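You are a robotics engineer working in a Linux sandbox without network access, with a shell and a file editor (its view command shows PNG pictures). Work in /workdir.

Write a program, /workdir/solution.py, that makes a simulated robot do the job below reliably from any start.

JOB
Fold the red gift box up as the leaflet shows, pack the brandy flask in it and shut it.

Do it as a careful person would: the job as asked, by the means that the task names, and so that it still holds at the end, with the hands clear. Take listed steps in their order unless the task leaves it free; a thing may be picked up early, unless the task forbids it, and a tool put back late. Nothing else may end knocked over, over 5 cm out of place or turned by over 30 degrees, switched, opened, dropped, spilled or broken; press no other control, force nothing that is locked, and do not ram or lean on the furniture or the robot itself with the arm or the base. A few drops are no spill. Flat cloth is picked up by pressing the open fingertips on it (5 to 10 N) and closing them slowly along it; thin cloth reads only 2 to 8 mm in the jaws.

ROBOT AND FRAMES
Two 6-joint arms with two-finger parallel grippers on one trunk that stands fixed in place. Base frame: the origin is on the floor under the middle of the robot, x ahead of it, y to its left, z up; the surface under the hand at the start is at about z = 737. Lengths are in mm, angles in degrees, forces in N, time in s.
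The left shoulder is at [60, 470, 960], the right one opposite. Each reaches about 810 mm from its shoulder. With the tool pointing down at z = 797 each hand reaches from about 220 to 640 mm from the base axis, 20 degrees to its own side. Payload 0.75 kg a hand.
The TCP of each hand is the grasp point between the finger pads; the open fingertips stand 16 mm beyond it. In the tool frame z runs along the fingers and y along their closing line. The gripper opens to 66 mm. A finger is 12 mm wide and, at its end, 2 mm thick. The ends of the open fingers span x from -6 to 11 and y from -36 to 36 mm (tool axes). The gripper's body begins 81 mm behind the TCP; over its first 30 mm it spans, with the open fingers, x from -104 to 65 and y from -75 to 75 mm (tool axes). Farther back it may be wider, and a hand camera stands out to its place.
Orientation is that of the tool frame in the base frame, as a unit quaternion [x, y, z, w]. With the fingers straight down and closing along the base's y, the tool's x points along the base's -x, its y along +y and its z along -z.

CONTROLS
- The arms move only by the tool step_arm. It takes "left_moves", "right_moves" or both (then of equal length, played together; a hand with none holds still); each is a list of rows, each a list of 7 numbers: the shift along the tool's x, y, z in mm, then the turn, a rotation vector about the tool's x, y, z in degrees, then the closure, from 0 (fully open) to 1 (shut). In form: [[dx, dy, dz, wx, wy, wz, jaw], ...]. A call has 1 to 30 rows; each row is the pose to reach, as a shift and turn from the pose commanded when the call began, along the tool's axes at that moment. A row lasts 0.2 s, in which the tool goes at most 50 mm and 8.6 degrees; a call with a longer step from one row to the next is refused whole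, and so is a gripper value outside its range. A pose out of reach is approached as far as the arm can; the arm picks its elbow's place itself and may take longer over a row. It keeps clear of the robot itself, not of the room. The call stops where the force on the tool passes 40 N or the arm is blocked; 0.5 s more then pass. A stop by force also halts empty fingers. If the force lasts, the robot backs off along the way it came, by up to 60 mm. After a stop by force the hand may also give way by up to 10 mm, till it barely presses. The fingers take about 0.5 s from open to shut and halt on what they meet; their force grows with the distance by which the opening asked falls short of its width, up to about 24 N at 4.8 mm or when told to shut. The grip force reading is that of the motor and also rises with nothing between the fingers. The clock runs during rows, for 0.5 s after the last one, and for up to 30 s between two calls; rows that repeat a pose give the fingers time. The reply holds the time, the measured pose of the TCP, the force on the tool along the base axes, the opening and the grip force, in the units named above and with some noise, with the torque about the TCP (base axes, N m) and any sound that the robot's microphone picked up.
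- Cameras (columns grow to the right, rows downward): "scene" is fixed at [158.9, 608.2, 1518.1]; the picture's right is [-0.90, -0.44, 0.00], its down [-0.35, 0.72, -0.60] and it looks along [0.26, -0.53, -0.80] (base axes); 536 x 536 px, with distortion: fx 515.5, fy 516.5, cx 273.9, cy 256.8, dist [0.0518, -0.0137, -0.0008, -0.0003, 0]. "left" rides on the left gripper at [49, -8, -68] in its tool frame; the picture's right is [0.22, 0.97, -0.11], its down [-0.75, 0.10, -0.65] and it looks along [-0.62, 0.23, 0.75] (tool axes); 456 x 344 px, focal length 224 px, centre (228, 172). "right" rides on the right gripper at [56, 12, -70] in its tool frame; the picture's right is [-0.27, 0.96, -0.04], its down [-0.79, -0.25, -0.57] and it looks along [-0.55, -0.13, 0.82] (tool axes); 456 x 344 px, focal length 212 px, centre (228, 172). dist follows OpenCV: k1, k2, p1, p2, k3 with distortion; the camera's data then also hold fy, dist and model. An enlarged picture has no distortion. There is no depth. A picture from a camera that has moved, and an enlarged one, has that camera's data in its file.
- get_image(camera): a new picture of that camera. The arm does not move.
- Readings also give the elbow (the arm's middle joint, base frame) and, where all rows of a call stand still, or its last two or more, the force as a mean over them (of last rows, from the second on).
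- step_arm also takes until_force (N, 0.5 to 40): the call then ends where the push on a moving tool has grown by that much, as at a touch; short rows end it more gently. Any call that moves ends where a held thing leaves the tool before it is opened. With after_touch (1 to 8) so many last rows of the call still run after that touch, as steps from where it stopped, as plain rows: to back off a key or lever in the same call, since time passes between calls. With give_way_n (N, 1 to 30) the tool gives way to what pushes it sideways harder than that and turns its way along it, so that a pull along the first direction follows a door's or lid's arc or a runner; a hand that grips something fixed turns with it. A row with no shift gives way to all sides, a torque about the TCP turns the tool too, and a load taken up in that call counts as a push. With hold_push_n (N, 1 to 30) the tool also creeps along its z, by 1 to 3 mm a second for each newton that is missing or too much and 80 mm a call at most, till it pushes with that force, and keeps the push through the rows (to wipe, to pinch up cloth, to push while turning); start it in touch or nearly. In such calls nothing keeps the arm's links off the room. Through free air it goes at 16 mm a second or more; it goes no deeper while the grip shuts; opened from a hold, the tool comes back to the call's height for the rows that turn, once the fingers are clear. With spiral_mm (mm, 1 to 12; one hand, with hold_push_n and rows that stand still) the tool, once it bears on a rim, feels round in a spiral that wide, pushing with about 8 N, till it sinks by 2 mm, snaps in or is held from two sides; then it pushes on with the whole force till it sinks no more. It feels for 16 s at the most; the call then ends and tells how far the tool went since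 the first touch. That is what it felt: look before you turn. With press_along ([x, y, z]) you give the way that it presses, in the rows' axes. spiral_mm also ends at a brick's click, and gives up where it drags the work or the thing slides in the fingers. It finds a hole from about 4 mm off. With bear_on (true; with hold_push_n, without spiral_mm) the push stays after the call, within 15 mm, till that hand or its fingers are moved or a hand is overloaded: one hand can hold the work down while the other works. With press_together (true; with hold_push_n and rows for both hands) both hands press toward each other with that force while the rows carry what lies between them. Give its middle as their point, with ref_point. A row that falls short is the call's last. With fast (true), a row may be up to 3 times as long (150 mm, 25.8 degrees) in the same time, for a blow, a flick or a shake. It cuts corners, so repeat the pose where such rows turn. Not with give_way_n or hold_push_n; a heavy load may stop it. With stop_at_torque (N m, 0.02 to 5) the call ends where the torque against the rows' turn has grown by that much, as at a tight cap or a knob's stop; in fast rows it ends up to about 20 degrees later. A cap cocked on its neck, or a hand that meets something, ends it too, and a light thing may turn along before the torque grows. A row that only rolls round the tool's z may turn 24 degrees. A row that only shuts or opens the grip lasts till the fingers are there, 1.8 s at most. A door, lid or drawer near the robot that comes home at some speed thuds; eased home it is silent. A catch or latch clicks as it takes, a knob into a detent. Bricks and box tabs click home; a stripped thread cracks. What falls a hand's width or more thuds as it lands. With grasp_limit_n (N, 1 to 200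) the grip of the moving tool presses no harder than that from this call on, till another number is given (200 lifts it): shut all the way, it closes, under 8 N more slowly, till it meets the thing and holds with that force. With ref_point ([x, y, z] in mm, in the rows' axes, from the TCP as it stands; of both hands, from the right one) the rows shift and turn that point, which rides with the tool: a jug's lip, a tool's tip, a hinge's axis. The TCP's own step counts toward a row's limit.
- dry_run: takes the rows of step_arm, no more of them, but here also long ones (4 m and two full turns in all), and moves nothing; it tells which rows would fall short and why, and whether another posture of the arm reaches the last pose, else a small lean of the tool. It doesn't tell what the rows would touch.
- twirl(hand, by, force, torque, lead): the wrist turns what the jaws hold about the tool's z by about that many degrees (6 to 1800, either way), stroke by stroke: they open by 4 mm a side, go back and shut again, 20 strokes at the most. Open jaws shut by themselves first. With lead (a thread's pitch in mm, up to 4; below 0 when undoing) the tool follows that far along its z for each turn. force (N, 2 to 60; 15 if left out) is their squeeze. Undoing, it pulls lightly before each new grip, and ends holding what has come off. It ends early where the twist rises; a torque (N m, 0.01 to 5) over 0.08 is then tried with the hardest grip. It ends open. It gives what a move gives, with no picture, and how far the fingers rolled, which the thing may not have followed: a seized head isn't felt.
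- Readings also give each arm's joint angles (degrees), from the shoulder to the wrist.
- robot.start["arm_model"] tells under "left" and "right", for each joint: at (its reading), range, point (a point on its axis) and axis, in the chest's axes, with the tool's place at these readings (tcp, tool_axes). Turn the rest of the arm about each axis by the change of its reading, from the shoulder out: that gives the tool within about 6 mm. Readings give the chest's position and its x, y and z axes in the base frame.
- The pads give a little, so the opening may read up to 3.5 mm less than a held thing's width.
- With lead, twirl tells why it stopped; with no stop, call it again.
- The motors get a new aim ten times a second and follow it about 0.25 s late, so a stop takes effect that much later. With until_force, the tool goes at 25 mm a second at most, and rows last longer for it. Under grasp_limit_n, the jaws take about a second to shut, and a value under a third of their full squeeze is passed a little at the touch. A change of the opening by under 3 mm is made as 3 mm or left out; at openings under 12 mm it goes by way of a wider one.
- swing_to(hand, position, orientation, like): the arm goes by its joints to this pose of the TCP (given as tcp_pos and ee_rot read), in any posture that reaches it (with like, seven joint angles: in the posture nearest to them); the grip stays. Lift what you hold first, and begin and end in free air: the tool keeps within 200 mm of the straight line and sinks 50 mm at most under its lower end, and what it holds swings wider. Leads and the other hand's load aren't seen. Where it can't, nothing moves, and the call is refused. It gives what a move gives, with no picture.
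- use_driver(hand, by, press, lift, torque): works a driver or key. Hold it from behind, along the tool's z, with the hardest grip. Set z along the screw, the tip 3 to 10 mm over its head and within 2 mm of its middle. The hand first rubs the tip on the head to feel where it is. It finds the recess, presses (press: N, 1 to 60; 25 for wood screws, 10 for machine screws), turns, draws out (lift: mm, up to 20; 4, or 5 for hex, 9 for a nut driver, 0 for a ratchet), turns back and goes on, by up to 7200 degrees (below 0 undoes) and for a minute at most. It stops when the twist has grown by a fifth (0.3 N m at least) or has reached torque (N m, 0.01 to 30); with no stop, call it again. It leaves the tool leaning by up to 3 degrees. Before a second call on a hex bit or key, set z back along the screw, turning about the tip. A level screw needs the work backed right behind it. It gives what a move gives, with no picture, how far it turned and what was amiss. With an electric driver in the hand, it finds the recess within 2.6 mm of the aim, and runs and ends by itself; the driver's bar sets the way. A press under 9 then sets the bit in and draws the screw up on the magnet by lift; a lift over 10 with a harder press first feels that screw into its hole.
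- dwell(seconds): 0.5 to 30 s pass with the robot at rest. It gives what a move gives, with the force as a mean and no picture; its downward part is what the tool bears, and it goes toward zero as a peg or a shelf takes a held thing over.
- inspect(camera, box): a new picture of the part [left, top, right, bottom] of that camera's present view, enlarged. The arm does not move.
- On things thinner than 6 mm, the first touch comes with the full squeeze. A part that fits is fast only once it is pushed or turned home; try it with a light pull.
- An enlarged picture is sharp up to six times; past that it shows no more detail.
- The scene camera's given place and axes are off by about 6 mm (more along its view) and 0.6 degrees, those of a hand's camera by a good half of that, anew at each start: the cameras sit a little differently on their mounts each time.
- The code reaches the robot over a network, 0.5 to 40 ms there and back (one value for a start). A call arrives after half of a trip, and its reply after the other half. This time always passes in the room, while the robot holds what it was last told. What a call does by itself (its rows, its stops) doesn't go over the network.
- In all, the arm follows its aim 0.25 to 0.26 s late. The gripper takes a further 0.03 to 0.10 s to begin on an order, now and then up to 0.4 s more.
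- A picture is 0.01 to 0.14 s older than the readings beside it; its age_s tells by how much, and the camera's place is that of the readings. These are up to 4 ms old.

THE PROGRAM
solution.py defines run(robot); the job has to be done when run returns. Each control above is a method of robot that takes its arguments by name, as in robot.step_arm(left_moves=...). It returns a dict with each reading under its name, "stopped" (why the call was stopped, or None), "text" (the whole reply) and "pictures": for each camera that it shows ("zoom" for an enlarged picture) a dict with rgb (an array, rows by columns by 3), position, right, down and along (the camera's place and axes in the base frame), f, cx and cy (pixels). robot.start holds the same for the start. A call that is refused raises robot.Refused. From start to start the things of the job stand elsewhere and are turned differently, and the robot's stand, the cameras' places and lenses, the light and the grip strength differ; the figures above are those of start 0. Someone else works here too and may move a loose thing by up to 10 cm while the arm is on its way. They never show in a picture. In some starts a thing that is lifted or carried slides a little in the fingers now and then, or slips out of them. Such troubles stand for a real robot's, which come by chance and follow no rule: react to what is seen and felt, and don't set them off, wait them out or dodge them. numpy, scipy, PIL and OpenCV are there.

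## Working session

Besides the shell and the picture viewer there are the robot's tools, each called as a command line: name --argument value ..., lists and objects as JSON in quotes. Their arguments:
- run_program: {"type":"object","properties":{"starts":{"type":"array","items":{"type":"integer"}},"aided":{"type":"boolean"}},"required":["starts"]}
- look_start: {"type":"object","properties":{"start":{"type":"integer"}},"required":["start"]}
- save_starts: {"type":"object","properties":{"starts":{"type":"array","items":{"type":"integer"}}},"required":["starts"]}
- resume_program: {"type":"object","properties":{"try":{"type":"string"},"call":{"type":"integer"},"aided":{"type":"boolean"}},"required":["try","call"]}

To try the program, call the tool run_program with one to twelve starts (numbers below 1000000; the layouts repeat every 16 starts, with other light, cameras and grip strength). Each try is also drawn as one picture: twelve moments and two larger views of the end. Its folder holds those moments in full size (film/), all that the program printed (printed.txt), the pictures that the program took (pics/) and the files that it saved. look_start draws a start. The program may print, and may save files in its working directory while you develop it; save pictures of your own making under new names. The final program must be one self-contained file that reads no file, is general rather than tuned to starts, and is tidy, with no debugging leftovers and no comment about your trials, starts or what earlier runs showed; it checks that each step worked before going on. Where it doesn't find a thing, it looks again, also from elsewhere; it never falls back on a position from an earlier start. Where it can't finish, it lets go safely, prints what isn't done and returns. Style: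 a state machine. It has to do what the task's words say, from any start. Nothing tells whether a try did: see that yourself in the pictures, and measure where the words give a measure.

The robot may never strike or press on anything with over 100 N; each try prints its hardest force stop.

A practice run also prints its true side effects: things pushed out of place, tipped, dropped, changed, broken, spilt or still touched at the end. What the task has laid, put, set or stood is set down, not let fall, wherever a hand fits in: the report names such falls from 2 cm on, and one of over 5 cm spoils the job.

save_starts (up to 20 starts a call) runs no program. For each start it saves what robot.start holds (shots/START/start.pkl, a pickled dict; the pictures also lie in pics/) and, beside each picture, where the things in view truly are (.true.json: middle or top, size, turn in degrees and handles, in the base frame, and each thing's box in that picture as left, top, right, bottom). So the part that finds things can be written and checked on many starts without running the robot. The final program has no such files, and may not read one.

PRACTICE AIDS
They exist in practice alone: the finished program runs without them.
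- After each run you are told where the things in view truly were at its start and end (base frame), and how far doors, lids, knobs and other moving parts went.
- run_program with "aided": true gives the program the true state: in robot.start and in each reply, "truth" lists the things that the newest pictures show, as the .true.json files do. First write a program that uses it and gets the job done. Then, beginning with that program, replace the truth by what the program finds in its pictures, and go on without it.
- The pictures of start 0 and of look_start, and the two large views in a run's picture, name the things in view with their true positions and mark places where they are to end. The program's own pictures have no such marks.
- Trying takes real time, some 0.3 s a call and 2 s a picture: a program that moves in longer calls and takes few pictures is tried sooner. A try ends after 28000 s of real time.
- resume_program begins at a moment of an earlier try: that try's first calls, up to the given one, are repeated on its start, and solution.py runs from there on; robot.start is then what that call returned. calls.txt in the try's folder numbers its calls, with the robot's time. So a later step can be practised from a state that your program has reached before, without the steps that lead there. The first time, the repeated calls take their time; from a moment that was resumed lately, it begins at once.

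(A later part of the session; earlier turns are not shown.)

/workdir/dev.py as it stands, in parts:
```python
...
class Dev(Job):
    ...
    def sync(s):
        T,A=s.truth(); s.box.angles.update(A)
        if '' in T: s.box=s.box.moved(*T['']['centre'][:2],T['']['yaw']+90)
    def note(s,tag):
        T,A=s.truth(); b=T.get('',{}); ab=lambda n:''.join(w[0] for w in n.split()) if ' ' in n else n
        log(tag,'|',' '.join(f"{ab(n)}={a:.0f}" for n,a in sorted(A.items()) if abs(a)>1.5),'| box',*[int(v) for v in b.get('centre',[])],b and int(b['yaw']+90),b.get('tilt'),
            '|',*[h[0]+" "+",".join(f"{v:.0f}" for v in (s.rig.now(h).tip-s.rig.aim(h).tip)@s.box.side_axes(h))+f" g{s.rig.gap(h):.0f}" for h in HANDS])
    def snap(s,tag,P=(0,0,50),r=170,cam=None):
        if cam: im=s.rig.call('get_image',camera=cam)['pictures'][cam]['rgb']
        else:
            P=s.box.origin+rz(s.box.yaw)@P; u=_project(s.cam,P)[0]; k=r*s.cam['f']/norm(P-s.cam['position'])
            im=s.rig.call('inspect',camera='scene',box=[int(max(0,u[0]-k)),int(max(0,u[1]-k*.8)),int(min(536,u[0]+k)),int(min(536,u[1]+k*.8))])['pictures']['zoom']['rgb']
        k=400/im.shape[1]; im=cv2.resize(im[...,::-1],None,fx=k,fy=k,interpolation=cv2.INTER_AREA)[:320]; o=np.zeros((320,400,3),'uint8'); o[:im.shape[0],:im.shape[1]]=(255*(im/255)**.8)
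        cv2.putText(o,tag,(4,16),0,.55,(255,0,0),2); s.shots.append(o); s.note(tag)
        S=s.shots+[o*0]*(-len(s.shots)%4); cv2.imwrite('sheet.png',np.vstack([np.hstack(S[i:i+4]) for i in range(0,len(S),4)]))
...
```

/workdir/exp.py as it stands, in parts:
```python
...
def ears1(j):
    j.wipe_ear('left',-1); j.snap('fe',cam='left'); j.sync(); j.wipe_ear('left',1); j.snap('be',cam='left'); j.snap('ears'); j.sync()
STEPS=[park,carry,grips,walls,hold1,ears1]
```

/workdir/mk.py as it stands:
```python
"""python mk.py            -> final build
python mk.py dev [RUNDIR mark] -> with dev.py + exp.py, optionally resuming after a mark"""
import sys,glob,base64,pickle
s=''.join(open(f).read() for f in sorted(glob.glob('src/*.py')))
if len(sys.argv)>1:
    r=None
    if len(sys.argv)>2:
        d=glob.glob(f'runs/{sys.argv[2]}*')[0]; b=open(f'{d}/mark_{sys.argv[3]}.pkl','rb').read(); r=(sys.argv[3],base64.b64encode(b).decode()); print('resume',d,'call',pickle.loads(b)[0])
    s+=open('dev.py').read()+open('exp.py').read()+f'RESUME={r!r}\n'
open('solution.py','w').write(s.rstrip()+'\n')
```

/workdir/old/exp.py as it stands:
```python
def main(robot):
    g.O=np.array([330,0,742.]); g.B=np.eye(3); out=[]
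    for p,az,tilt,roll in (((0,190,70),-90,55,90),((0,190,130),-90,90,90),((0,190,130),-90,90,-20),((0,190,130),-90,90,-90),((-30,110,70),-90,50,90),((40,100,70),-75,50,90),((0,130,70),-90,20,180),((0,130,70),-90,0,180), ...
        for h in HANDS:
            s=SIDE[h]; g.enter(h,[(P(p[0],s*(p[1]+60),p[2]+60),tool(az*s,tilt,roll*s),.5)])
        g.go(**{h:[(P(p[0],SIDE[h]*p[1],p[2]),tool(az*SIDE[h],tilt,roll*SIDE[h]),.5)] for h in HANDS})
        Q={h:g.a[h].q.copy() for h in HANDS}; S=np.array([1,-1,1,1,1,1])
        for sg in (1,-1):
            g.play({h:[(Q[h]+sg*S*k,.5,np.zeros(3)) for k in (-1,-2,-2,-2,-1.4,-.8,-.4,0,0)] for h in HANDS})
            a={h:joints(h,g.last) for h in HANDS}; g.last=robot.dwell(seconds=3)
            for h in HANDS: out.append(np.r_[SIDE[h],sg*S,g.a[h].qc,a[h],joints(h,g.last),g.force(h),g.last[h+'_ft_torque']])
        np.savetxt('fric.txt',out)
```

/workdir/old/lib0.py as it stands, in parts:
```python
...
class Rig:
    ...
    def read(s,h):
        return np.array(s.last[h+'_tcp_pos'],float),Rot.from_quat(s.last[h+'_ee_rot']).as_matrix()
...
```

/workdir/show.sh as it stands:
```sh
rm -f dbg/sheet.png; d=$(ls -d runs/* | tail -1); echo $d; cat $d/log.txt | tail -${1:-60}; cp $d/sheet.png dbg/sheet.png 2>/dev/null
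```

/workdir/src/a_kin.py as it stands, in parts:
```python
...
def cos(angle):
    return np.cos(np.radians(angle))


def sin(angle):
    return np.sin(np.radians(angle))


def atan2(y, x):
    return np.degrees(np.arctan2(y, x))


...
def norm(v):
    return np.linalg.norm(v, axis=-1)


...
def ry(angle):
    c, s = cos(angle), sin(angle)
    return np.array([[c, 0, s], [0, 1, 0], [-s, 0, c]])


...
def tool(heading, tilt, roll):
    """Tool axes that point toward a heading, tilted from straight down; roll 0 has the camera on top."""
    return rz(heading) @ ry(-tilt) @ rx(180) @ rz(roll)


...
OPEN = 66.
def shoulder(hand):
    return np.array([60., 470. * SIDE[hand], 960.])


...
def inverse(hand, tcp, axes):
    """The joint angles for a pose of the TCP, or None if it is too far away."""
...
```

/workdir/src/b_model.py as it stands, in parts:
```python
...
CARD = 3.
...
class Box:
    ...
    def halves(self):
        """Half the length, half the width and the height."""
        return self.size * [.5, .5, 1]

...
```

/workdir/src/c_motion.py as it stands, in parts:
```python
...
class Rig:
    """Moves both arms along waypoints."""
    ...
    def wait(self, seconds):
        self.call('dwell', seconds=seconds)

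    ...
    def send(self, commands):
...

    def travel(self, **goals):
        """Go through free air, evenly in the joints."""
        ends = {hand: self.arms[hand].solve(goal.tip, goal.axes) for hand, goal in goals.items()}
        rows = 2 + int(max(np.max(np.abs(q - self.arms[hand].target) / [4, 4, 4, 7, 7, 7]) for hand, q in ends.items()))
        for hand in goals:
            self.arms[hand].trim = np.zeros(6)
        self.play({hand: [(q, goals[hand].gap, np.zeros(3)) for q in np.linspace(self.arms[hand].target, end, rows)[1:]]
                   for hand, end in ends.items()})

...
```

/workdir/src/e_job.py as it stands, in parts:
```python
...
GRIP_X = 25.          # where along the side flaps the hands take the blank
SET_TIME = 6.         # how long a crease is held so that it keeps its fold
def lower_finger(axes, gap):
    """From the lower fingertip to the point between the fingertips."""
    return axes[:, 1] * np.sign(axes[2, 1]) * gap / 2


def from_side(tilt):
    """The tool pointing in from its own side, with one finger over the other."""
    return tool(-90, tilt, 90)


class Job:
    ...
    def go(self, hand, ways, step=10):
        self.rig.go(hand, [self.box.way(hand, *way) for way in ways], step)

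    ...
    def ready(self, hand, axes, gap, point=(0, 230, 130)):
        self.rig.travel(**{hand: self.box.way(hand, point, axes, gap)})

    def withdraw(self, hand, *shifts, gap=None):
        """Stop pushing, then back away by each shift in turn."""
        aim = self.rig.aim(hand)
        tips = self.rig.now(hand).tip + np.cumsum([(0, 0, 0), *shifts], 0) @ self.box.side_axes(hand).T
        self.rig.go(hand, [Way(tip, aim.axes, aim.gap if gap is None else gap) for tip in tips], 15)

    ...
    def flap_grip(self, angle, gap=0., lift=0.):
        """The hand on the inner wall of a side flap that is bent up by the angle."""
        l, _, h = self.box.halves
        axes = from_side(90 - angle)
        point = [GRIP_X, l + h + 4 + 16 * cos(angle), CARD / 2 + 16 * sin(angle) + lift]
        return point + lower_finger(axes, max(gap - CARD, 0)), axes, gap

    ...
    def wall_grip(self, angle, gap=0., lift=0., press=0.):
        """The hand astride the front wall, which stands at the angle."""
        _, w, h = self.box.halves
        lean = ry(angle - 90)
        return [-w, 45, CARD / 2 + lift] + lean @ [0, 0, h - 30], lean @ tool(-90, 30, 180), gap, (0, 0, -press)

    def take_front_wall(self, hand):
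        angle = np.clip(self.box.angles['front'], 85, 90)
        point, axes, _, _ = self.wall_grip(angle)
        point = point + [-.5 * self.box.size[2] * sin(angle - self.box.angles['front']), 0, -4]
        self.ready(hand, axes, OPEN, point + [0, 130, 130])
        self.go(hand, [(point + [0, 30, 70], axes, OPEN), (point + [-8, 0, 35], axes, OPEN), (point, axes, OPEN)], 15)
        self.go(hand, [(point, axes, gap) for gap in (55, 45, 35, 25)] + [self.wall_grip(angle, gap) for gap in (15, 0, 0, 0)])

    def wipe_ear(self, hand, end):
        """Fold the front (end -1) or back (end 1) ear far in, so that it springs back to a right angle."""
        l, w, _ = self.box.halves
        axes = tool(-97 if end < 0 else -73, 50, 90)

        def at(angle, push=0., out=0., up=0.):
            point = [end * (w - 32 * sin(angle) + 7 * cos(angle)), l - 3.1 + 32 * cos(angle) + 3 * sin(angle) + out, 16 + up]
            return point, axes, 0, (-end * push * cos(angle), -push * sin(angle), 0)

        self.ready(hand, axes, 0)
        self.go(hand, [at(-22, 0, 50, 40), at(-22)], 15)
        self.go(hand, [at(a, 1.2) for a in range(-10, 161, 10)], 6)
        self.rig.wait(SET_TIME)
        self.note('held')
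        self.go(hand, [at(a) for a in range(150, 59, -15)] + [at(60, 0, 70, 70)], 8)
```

View /workdir/dbg/sheet.png

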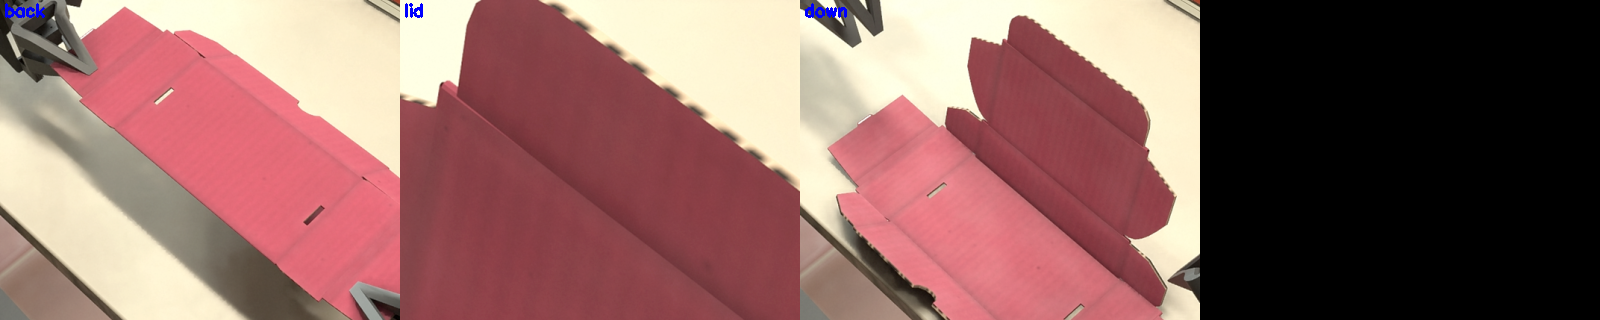

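```bash
cd /workdir && python - <<'E'
s=open('src/e_job.py').read()
s=s.replace("""        self.go(hand, [(point, axes, gap) for gap in (55, 45, 35, 25)] + [self.wall_grip(angle, gap) for gap in (15, 0, 0, 0)])
""","""        self.rig.grip(hand, 55, 45, 35, 25, 15, 0, 0)
        self.go(hand, [self.wall_grip(angle)], 5)
""")
s=s.replace("point = [GRIP_X, l + h + 4 + 16 * cos(angle), CARD / 2 + 16 * sin(angle) + lift]","point = [GRIP_X, l + (h + 4) * cos(angle / 5) + 16 * cos(angle),\n                 CARD / 2 + (h + 4) * sin(angle / 5) + 16 * sin(angle) + lift]")
s=s.replace("self.box.angles['front']), 0, -4]","self.box.angles['front']), 0, 0]")
open('src/e_job.py','w').write(s)
s=open('src/c_motion.py').read()
s=s.replace("""    def travel(self""","""    def grip(self, hand, *gaps):
        \"\"\"Work the fingers with the arm at rest.\"\"\"
        self.send({hand: [(self.arms[hand].commanded, gap) for gap in gaps]})

    def travel(self""")
open('src/c_motion.py','w').write(s)
E
python mk.py dev 027 walls; tail -5 runs/027_start1/calls.txt | cut -c1-150
```

```text
resume runs/027_start1 call 60
59 172.0 s inspect
60 172.1 s inspect
61 176.2 s step_arm
62 179.7 s step_arm
63 182.4 s step_arm
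```

resume_program --try "027_start1" --call 60 --aided true

```text
start 1: the program ran to its end; ended at 234 s after 22 calls; force stops 0; side effects: gift box front is still touched; picture: runs/028_start1/film.png
truly, at the start (base frame, mm): red gift box middle [386.0, -28.0, 744.0], turned -104.0 degrees; brandy flask middle [417.0, -240.0, 755.0], turned -163.0 degrees; red gift box inside top [390.0, -29.0, 745.0], turned -104.0 degrees; red gift box left front ear middle [345.0, 97.0, 744.0], turned to -0.0 degrees (shut 90.0, open 0.0); red gift box left outer wall middle [414.0, 85.0, 744.0], turned to -0.0 degrees (shut 90.0, open 0.0); red gift box left wall top middle [420.0, 110.0, 744.0], turned to 0.0 degrees (shut 90.0, open 0.0); red gift box left inner wall middle [426.0, 134.0, 744.0], turned to 0.0 degrees (shut 90.0, open 0.0); red gift box front wall middle [317.0, -11.0, 744.0], turned to 0.0 degrees (shut 90.0, open 0.0); red gift box left back ear middle [481.0, 63.0, 744.0], turned to 0.0 degrees (shut 90.0, open 0.0); red gift box back wall middle [456.0, -46.0, 744.0], turned to -0.0 degrees (shut 90.0, open 0.0); red gift box left lid wing middle [548.0, 33.0, 744.0], turned to 0.0 degrees (shut 90.0, open 0.0); red gift box right inner wall middle [346.0, -191.0, 744.0], turned to 0.0 degrees (shut 90.0, open 0.0); red gift box right front ear middle [291.0, -120.0, 744.0], turned to -0.0 degrees (shut 90.0, open 0.0); red gift box right back ear middle [427.0, -154.0, 744.0], turned to 0.0 degrees (shut 90.0, open 0.0); red gift box right wall top middle [352.0, -167.0, 744.0], turned to 0.0 degrees (shut 90.0, open 0.0); red gift box right outer wall middle [358.0, -142.0, 744.0], turned to -0.0 degrees (shut 90.0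, open 0.0)
truly, at the end (base frame, mm): red gift box middle [346.0, -10.0, 744.0], turned -90.0 degrees; brandy flask middle [501.0, -333.0, 755.0], turned -162.0 degrees; red gift box inside top [350.0, -10.0, 745.0], turned -90.0 degrees; red gift box front wall middle [295.0, -10.0, 766.0], turned to 86.5 degrees (shut 90.0, open 0.0); red gift box right front ear middle [296.0, -122.0, 765.0], turned to 1.3 degrees (shut 90.0, open 0.0); red gift box right outer wall middle [346.0, -126.0, 744.0], turned to 0.5 degrees (shut 90.0, open 0.0); red gift box left inner wall middle [346.0, 157.0, 750.0], turned to 9.5 degrees (shut 90.0, open 0.0); red gift box left lid wing middle [420.0, 89.0, 834.0], turned to 0.0 degrees (shut 90.0, open 0.0); red gift box left wall top middle [346.0, 133.0, 745.0], turned to 1.2 degrees (shut 90.0, open 0.0); red gift box back wall middle [401.0, -10.0, 766.0], turned to 74.2 degrees (shut 90.0, open 0.0); red gift box left outer wall middle [346.0, 107.0, 745.0], turned to 1.8 degrees (shut 90.0, open 0.0); red gift box left back ear middle [381.0, 81.0, 770.0], turned to 88.9 degrees (shut 90.0, open 0.0); red gift box right back ear middle [401.0, -122.0, 764.0], turned to -1.4 degrees (shut 90.0, open 0.0); red gift box left front ear middle [316.0, 77.0, 766.0], turned to 100.7 degrees (shut 90.0, open 0.0); red gift box right lid wing middle [420.0, -108.0, 834.0], turned to 1.0 degrees (shut 90.0, open 0.0); red gift box lid middle [420.0, -10.0, 833.0], turned to 0.5 degrees (shut 90.0, open 0.0)
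truly, parts that move: red gift box left front ear turns from 90 (shut) to 0 (open) degrees: -0 at the start, -0 to 170.5 on the way, 100.7 at the end; red gift box left outer wall turns from 90 (shut) to 0 (open) degrees: -0 at the start, -3.7 to 10.7 on the way, 1.8 at the end; red gift box left wall top turns from 90 (shut) to 0 (open) degrees: 0 at the start, -3.5 to 13.1 on the way, 1.2 at the end; red gift box left inner wall turns from 90 (shut) to 0 (open) degrees: 0 at the start, 0 to 24.4 on the way, 9.5 at the end; red gift box front wall turns from 90 (shut) to 0 (open) degrees: 0 at the start, 0 to 104.9 on the way, 86.5 at the end; red gift box left back ear turns from 90 (shut) to 0 (open) degrees: 0 at the start, -1.8 to 151.2 on the way, 88.9 at the end; red gift box back wall turns from 90 (shut) to 0 (open) degrees: -0 at the start, -0 to 135.7 on the way, 74.2 at the end; red gift box left lid wing turns from 90 (shut) to 0 (open) degrees: 0 at the start, 0 to 0 on the way, 0 at the end
```

```bash
cd /workdir && sh show.sh
```

```text
runs/028_start1
taken | back=72 front=81 li=10 lo=2 ri=10 | box 348 -9 744 -1 0 | l 0,-0,0 g66 r 5,-5,11 g3
108 | back=72 front=105 li=10 ri=10 | box 348 -8 744 0 0 | l 0,-0,0 g66 r 9,-5,11 g3
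hold | back=72 front=87 li=10 lo=2 ri=10 | box 347 -9 744 0 0 | l 0,-0,0 g66 r 5,-4,11 g3
MARK hold1 69
held | back=72 front=86 lfe=170 li=10 lo=2 ri=10 | box 347 -9 744 0 0 | l -5,-2,0 g0 r 5,-4,11 g3
fe | back=72 front=86 lfe=101 li=10 lo=2 ri=10 | box 346 -9 744 0 0 | l -0,2,0 g0 r 5,-4,11 g3
held | back=74 front=86 lbe=151 lfe=101 li=10 lo=2 | box 346 -10 744 0 0 | l 1,2,0 g0 r 4,-4,11 g3
be | back=74 front=86 lbe=89 lfe=101 li=10 lo=2 ri=10 | box 346 -10 744 0 0 | l 0,0,-1 g0 r 4,-4,11 g3
ears | back=74 front=86 lbe=89 lfe=101 li=10 lo=2 ri=10 | box 346 -10 744 0 0 | l 0,0,-1 g0 r 4,-4,11 g3
MARK ears1 82
```

View /workdir/dbg/sheet.png

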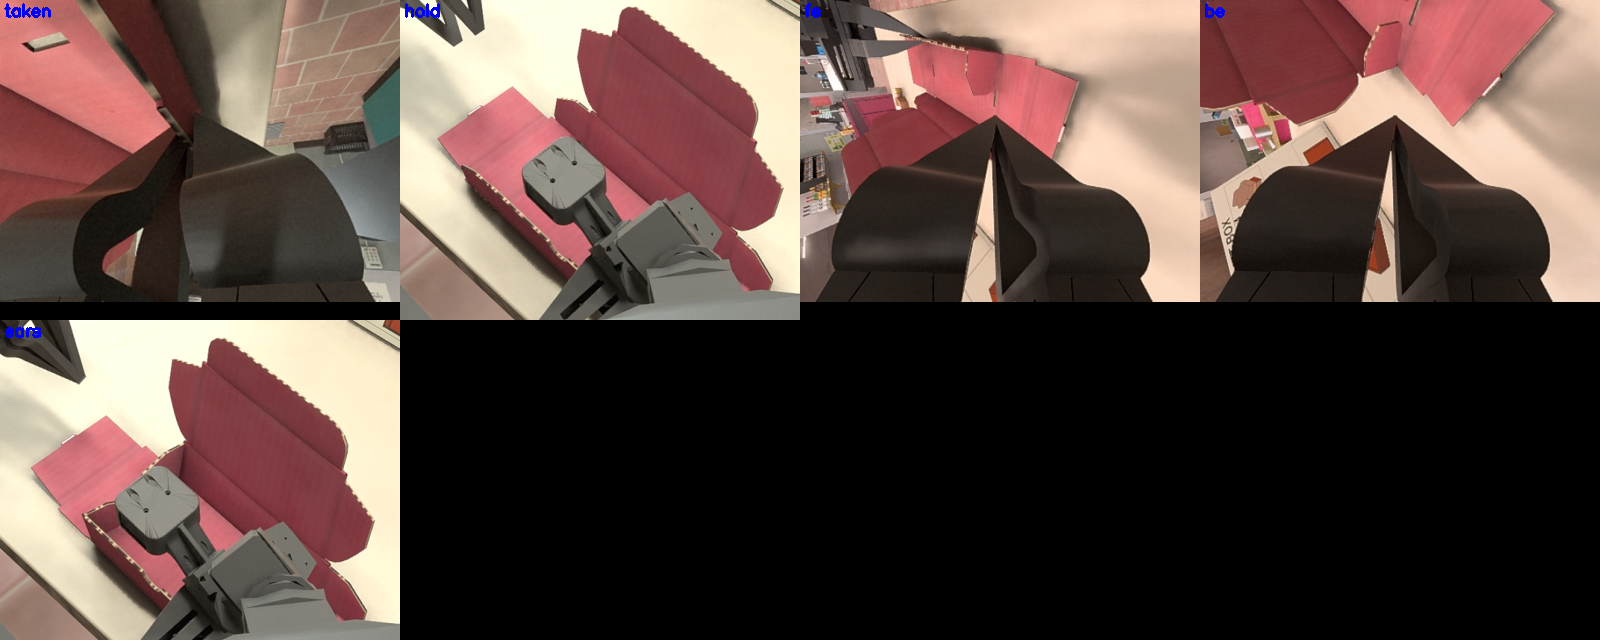

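```bash
cd /workdir
cat >> src/e_job.py <<'E'
    def fork(self, inner, outer, push=(0, 0), x=-12):
        """The hand over a side wall, given by its two fingertips as (beyond the wall, height)."""
        l = self.box.halves[0]
        inner, outer = np.array(inner, float), np.array(outer, float)
        across, middle = outer - inner, (outer + inner) / 2
        axes = ry(-10) @ tool(-90, atan2(-across[1], across[0]), -90)
        return (x, l + middle[0], middle[1]), axes, norm(across), (0, *push)

    def raise_side(self, hand):
        h = self.box.size[2]

        def under(y, z, tilt, push=(0, 0)):
            return self.fork((y - OPEN * cos(tilt), z + OPEN * sin(tilt)), (y, z), push, 0)

        def arc(angle, push):
            return under(32 * cos(angle) + 1.5 * sin(angle), 2 + 32 * sin(angle), 55 - angle / 4,
                         (-push * sin(angle), push * cos(angle)))

        point, axes, gap, _ = under(2 * h + 20, 90, 55)
        self.ready(hand, axes, gap, point)
        self.go(hand, [under(2 * h + 14, 10, 55)], 15)
        self.go(hand, [under(2 * h + 10, 2, 55, (0, -1)), under(h + 20, 2, 55), under(34, 2, 55, (-1, 0))], 5)
        self.note('under')
        self.go(hand, [arc(a, 3) for a in range(15, 96, 10)], 5)
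        self.rig.wait(SET_TIME)
        self.snap('raised')
        self.go(hand, [arc(a, 0) for a in (80, 65, 50)] + [under(95, 75, 42)], 8)

    def roll_side(self, hand):
        h = self.box.size[2]
        self.go(hand, [self.fork((60, h + 22), (106, h - 17)), self.fork((-5, h + 25), (41, h - 14), (-1.5, 0))], 8)
        self.note('k1')
        self.go(hand, [self.fork((-25, h + 15), (18, h - 20), (-1.5, -1)), self.fork((-33, h + 3), (5, h - 20), (-2, -2))], 5)
        self.snap('k3',cam='right')
        self.go(hand, [self.fork((-33, h - 15), (2, h - 25), (-2, -3))], 5)
        self.note('k4')
        self.go(hand, [self.fork((-30, h - 32), (2, h - 34), (-2, -3))], 5)
        self.snap('k5',cam='left')
        self.go(hand, [self.fork((-y, h - 33), (2, h - 33), (-1, -3)) for y in (26,22,18)], 5)
        self.note('k6')
        self.rig.grip(hand, 14, 0, 0, 0)
        self.snap('squeezed',cam='left')
        self.rig.grip(hand, 20, 30, 30)
        self.note('opened')
        self.withdraw(hand, (0, 0, 50), (0, 80, 50))


E
python - <<'E'
s=open('/workdir/src/e_job.py').read().replace("\n\n\n    def fork","\n\n    def fork").replace("for a in range(-10, 161, 10)], 6)","for a in np.linspace(-10, 145 if end < 0 else 160, 17)], 6)")
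open('/workdir/src/e_job.py','w').write(s)
E
cat >> exp.py <<'E'
def raise1(j): j.raise_side('left'); j.sync(); j.note('back off')
def roll1(j): j.roll_side('left'); j.snap('done',cam='left'); j.snap('done',(0,80,30),80)
STEPS+=[raise1,roll1]
E
python mk.py dev 028 ears1; python fake.py
```

```text
resume runs/028_start1 call 82
under ; ep) ;     ~~~~~~~~~~~^^^^^^^^^^^^^^^^^^^^^^^^^^^^^^^^^^^^^^^^^^^^^^^^^^^^^^^^ ;   File "solution.py", line 419, in go ;     self.move(step, **{hand: ways}) ;     ~~~~~~~~~^^^^^^^^^^^^^^^^^^^^^^ ;   File "solution.py", line 412, in move ;     q = self.arms[hand].solve(start.tip + (goal.tip - start.tip) * t, start.axes @ turn(turns[hand] * t)) ;   File "solution.py", line 308, in solve ;     raise Trouble(f'the {self.hand} hand cannot reach {np.round(tip)}') ; x.Trouble: the left hand cannot reach [346.  54. 793.] ;  ; 
```

```bash
cd /workdir && cat > t9.py <<'E'
exec(open('src/a_kin.py').read()); np.set_printoptions(precision=0,suppress=True)
for lean in (-10,0,10):
  for tilt,p in ((55,(345,100,770)),(42,(345,150,830)),(42,(345,70,800)),(30,(335,65,785)),(15,(335,65,770)),(0,(335,70,755))):
    R=ry(lean)@tool(-90,tilt,-90); p=np.array(p); print(lean,tilt,inverse('left',p-R[:,2]*16,R),int(norm(p-R[:,2]*216-shoulder('left'))))
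E
python t9.py
```

```text
-10 55 [ -36.   35.  124. -119.   43. -100.] 333
-10 42 [ -34.   16.  129.  -87.   29. -133.] 312
-10 42 [ -45.   27.  118.  -95.   23. -134.] 362
-10 30 [-51.  27. 113. -48.  16. 176.] 383
-10 15 [-56.  32. 103.  -1.  28. 126.] 423
-10 0 [-59.  38.  91.  12.  46. 113.] 465
0 55 [ -34.   36.  121. -106.   45. -118.] 350
0 42 [ -32.   18.  124.  -72.   37. -151.] 336
0 42 [ -42.   29.  113.  -77.   31. -155.] 382
0 30 [-47.  30. 107. -46.  28. 172.] 404
0 15 [-52.  34.  97. -15.  38. 139.] 444
0 0 [-55.  41.  85.  -0.  54. 125.] 485
10 55 [ -32.   38.  116.  -95.   49. -134.] 368
10 42 [ -29.   22.  118.  -65.   46. -163.] 359
10 42 [ -39.   32.  108.  -69.   40. -168.] 403
10 30 [-44.  33. 101. -46.  40. 168.] 427
10 15 [-48.  38.  90. -23.  49. 145.] 467
10 0 [-52.  45.  77.  -9.  64. 132.] 507
```

```bash
cd /workdir && python - <<'E'
s=open('src/e_job.py').read()
s=s.replace("            return self.fork((y - OPEN * cos(tilt), z + OPEN * sin(tilt)), (y, z), push, 0)","            return [0, self.box.halves[0] + y, z] + lower_finger(from_side(tilt), OPEN), from_side(tilt), OPEN, (0, *push)")
s=s.replace("55 - angle / 4","55 - angle / 6")
s=s.replace("""        self.go(hand, [self.fork((60, h + 22), (106, h - 17)), self.fork((-5, h + 25), (41, h - 14), (-1.5, 0))], 8)""","""        point, axes, gap, _ = self.fork((120, h + 60), (180, h + 36))
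        self.ready(hand, axes, gap, point)
        self.go(hand, [self.fork((70, h + 22), (130, h - 2)), self.fork((-5, h + 25), (50, h + 3), (-1.5, 0))], 8)""")
s=s.replace("(18, h - 20)","(22, h - 4)").replace("(5, h - 20)","(10, h - 14)")
s=s.replace("[under(95, 75, 42)]","[under(150, 75, 42)]")
open('src/e_job.py','w').write(s)
E
python mk.py dev 028 ears1; python fake.py
```

```text
resume runs/028_start1 call 82
under ; raised ; back off ; #raise1 ;    self.rig.travel(**{hand: self.box.way(hand, point, axes, gap)}) ;     ~~~~~~~~~~~~~~~^^^^^^^^^^^^^^^^^^^^^^^^^^^^^^^^^^^^^^^^^^^^^^^^ ;   File "solution.py", line 427, in travel ;     ends = {hand: self.arms[hand].solve(goal.tip, goal.axes) for hand, goal in goals.items()} ;                   ~~~~~~~~~~~~~~~~~~~~~^^^^^^^^^^^^^^^^^^^^^ ;   File "solution.py", line 308, in solve ;     raise Trouble(f'the {self.hand} hand cannot reach {np.round(tip)}') ; x.Trouble: the left hand cannot reach [334. 234. 835.] ;  ; 
```

resume_program --try "028_start1" --call 82 --aided true

```text
start 1: the program ran to its end; ended at 256 s after 7 calls; force stops 0; side effects: gift box front is still touched; picture: runs/029_start1/film.png
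truly, at the start (base frame, mm): red gift box middle [386.0, -28.0, 744.0], turned -104.0 degrees; brandy flask middle [417.0, -240.0, 755.0], turned -163.0 degrees; red gift box inside top [390.0, -29.0, 745.0], turned -104.0 degrees; red gift box left front ear middle [345.0, 97.0, 744.0], turned to -0.0 degrees (shut 90.0, open 0.0); red gift box left outer wall middle [414.0, 85.0, 744.0], turned to -0.0 degrees (shut 90.0, open 0.0); red gift box left wall top middle [420.0, 110.0, 744.0], turned to 0.0 degrees (shut 90.0, open 0.0); red gift box left inner wall middle [426.0, 134.0, 744.0], turned to 0.0 degrees (shut 90.0, open 0.0); red gift box front wall middle [317.0, -11.0, 744.0], turned to 0.0 degrees (shut 90.0, open 0.0); red gift box left back ear middle [481.0, 63.0, 744.0], turned to 0.0 degrees (shut 90.0, open 0.0); red gift box back wall middle [456.0, -46.0, 744.0], turned to -0.0 degrees (shut 90.0, open 0.0); red gift box left lid wing middle [548.0, 33.0, 744.0], turned to 0.0 degrees (shut 90.0, open 0.0); red gift box right inner wall middle [346.0, -191.0, 744.0], turned to 0.0 degrees (shut 90.0, open 0.0); red gift box right front ear middle [291.0, -120.0, 744.0], turned to -0.0 degrees (shut 90.0, open 0.0); red gift box right back ear middle [427.0, -154.0, 744.0], turned to 0.0 degrees (shut 90.0, open 0.0); red gift box right wall top middle [352.0, -167.0, 744.0], turned to 0.0 degrees (shut 90.0, open 0.0); red gift box right outer wall middle [358.0, -142.0, 744.0], turned to -0.0 degrees (shut 90.0, open 0.0)
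truly, at the end (base frame, mm): red gift box middle [346.0, -10.0, 744.0], turned -90.0 degrees; brandy flask middle [501.0, -333.0, 755.0], turned -162.0 degrees; red gift box inside top [350.0, -10.0, 745.0], turned -90.0 degrees; red gift box front wall middle [295.0, -10.0, 766.0], turned to 86.5 degrees (shut 90.0, open 0.0); red gift box right front ear middle [296.0, -122.0, 765.0], turned to 1.3 degrees (shut 90.0, open 0.0); red gift box right outer wall middle [346.0, -127.0, 744.0], turned to 0.5 degrees (shut 90.0, open 0.0); red gift box left inner wall middle [346.0, 126.0, 804.0], turned to 9.6 degrees (shut 90.0, open 0.0); red gift box right wall top middle [346.0, -153.0, 744.0], turned to 1.2 degrees (shut 90.0, open 0.0); red gift box back wall middle [401.0, -10.0, 766.0], turned to 74.1 degrees (shut 90.0, open 0.0); red gift box right back ear middle [401.0, -122.0, 764.0], turned to -1.4 degrees (shut 90.0, open 0.0); red gift box left wall top middle [346.0, 114.0, 782.0], turned to 1.4 degrees (shut 90.0, open 0.0); red gift box right inner wall middle [346.0, -177.0, 749.0], turned to 10.3 degrees (shut 90.0, open 0.0); red gift box left front ear middle [316.0, 77.0, 766.0], turned to 100.7 degrees (shut 90.0, open 0.0); red gift box right lid wing middle [420.0, -109.0, 834.0], turned to 1.0 degrees (shut 90.0, open 0.0); red gift box lid middle [420.0, -10.0, 833.0], turned to 0.5 degrees (shut 90.0, open 0.0); red gift box left lid wing middle [420.0, 88.0, 834.0], turned to 0.0 degrees (shut 90.0, open 0.0)
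truly, parts that move: red gift box left front ear turns from 90 (shut) to 0 (open) degrees: -0 at the start, -0 to 170.5 on the way, 100.7 at the end; red gift box left outer wall turns from 90 (shut) to 0 (open) degrees: -0 at the start, -0 to 91.3 on the way, 91.3 at the end; red gift box left wall top turns from 90 (shut) to 0 (open) degrees: 0 at the start, 0 to 4.8 on the way, 1.4 at the end; red gift box left inner wall turns from 90 (shut) to 0 (open) degrees: 0 at the start, 0 to 12.5 on the way, 9.6 at the end; red gift box front wall turns from 90 (shut) to 0 (open) degrees: 0 at the start, 0 to 104.9 on the way, 86.5 at the end; red gift box left back ear turns from 90 (shut) to 0 (open) degrees: 0 at the start, -1.4 to 151.2 on the way, 93.2 at the end; red gift box back wall turns from 90 (shut) to 0 (open) degrees: -0 at the start, -0 to 74.3 on the way, 74.1 at the end; red gift box left lid wing turns from 90 (shut) to 0 (open) degrees: 0 at the start, 0 to 0 on the way, 0 at the end
```

```bash
cd /workdir && sh show.sh; tail -2 runs/028_start1/calls.txt
```

```text
runs/029_start1
under | back=74 front=86 lbe=89 lfe=101 li=12 lo=12 lt=5 ri=10 | box 346 -10 744 0 0 | l -0,1,1 g66 r 4,-4,11 g3
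raised | back=74 front=87 lbe=93 lfe=108 li=10 lo=91 | box 346 -10 744 0 0 | l -2,2,0 g66 r 4,-3,11 g3
back off | back=74 front=86 lfe=101 li=10 ri=10 | box 346 -10 744 0 0 | l 1,1,-0 g66 r 4,-3,11 g3
MARK raise1 89
ig.travel(**{hand: self.box.way(hand, point, axes, gap)})
    ~~~~~~~~~~~~~~~^^^^^^^^^^^^^^^^^^^^^^^^^^^^^^^^^^^^^^^^^^^^^^^^
  File "solution.py", line 427, in travel
    ends = {hand: self.arms[hand].solve(goal.tip, goal.axes) for hand, goal in goals.items()}
                  ~~~~~~~~~~~~~~~~~~~~~^^^^^^^^^^^^^^^^^^^^^
  File "solution.py", line 308, in solve
    raise Trouble(f'the {self.hand} hand cannot reach {np.round(tip)}')
<run_path>.Trouble: the left hand cannot reach [334. 234. 835.]

81 233.7 s get_image
82 233.7 s inspect
```

```bash
cd /workdir && wc -l src/*.py dev.py exp.py fake.py mk.py design.py
```

```text
  190 src/a_kin.py
   93 src/b_model.py
  161 src/c_motion.py
    0 src/d_vision.py
  184 src/e_job.py
   58 dev.py
   26 exp.py
   25 fake.py
   10 mk.py
   37 design.py
  784 total
```

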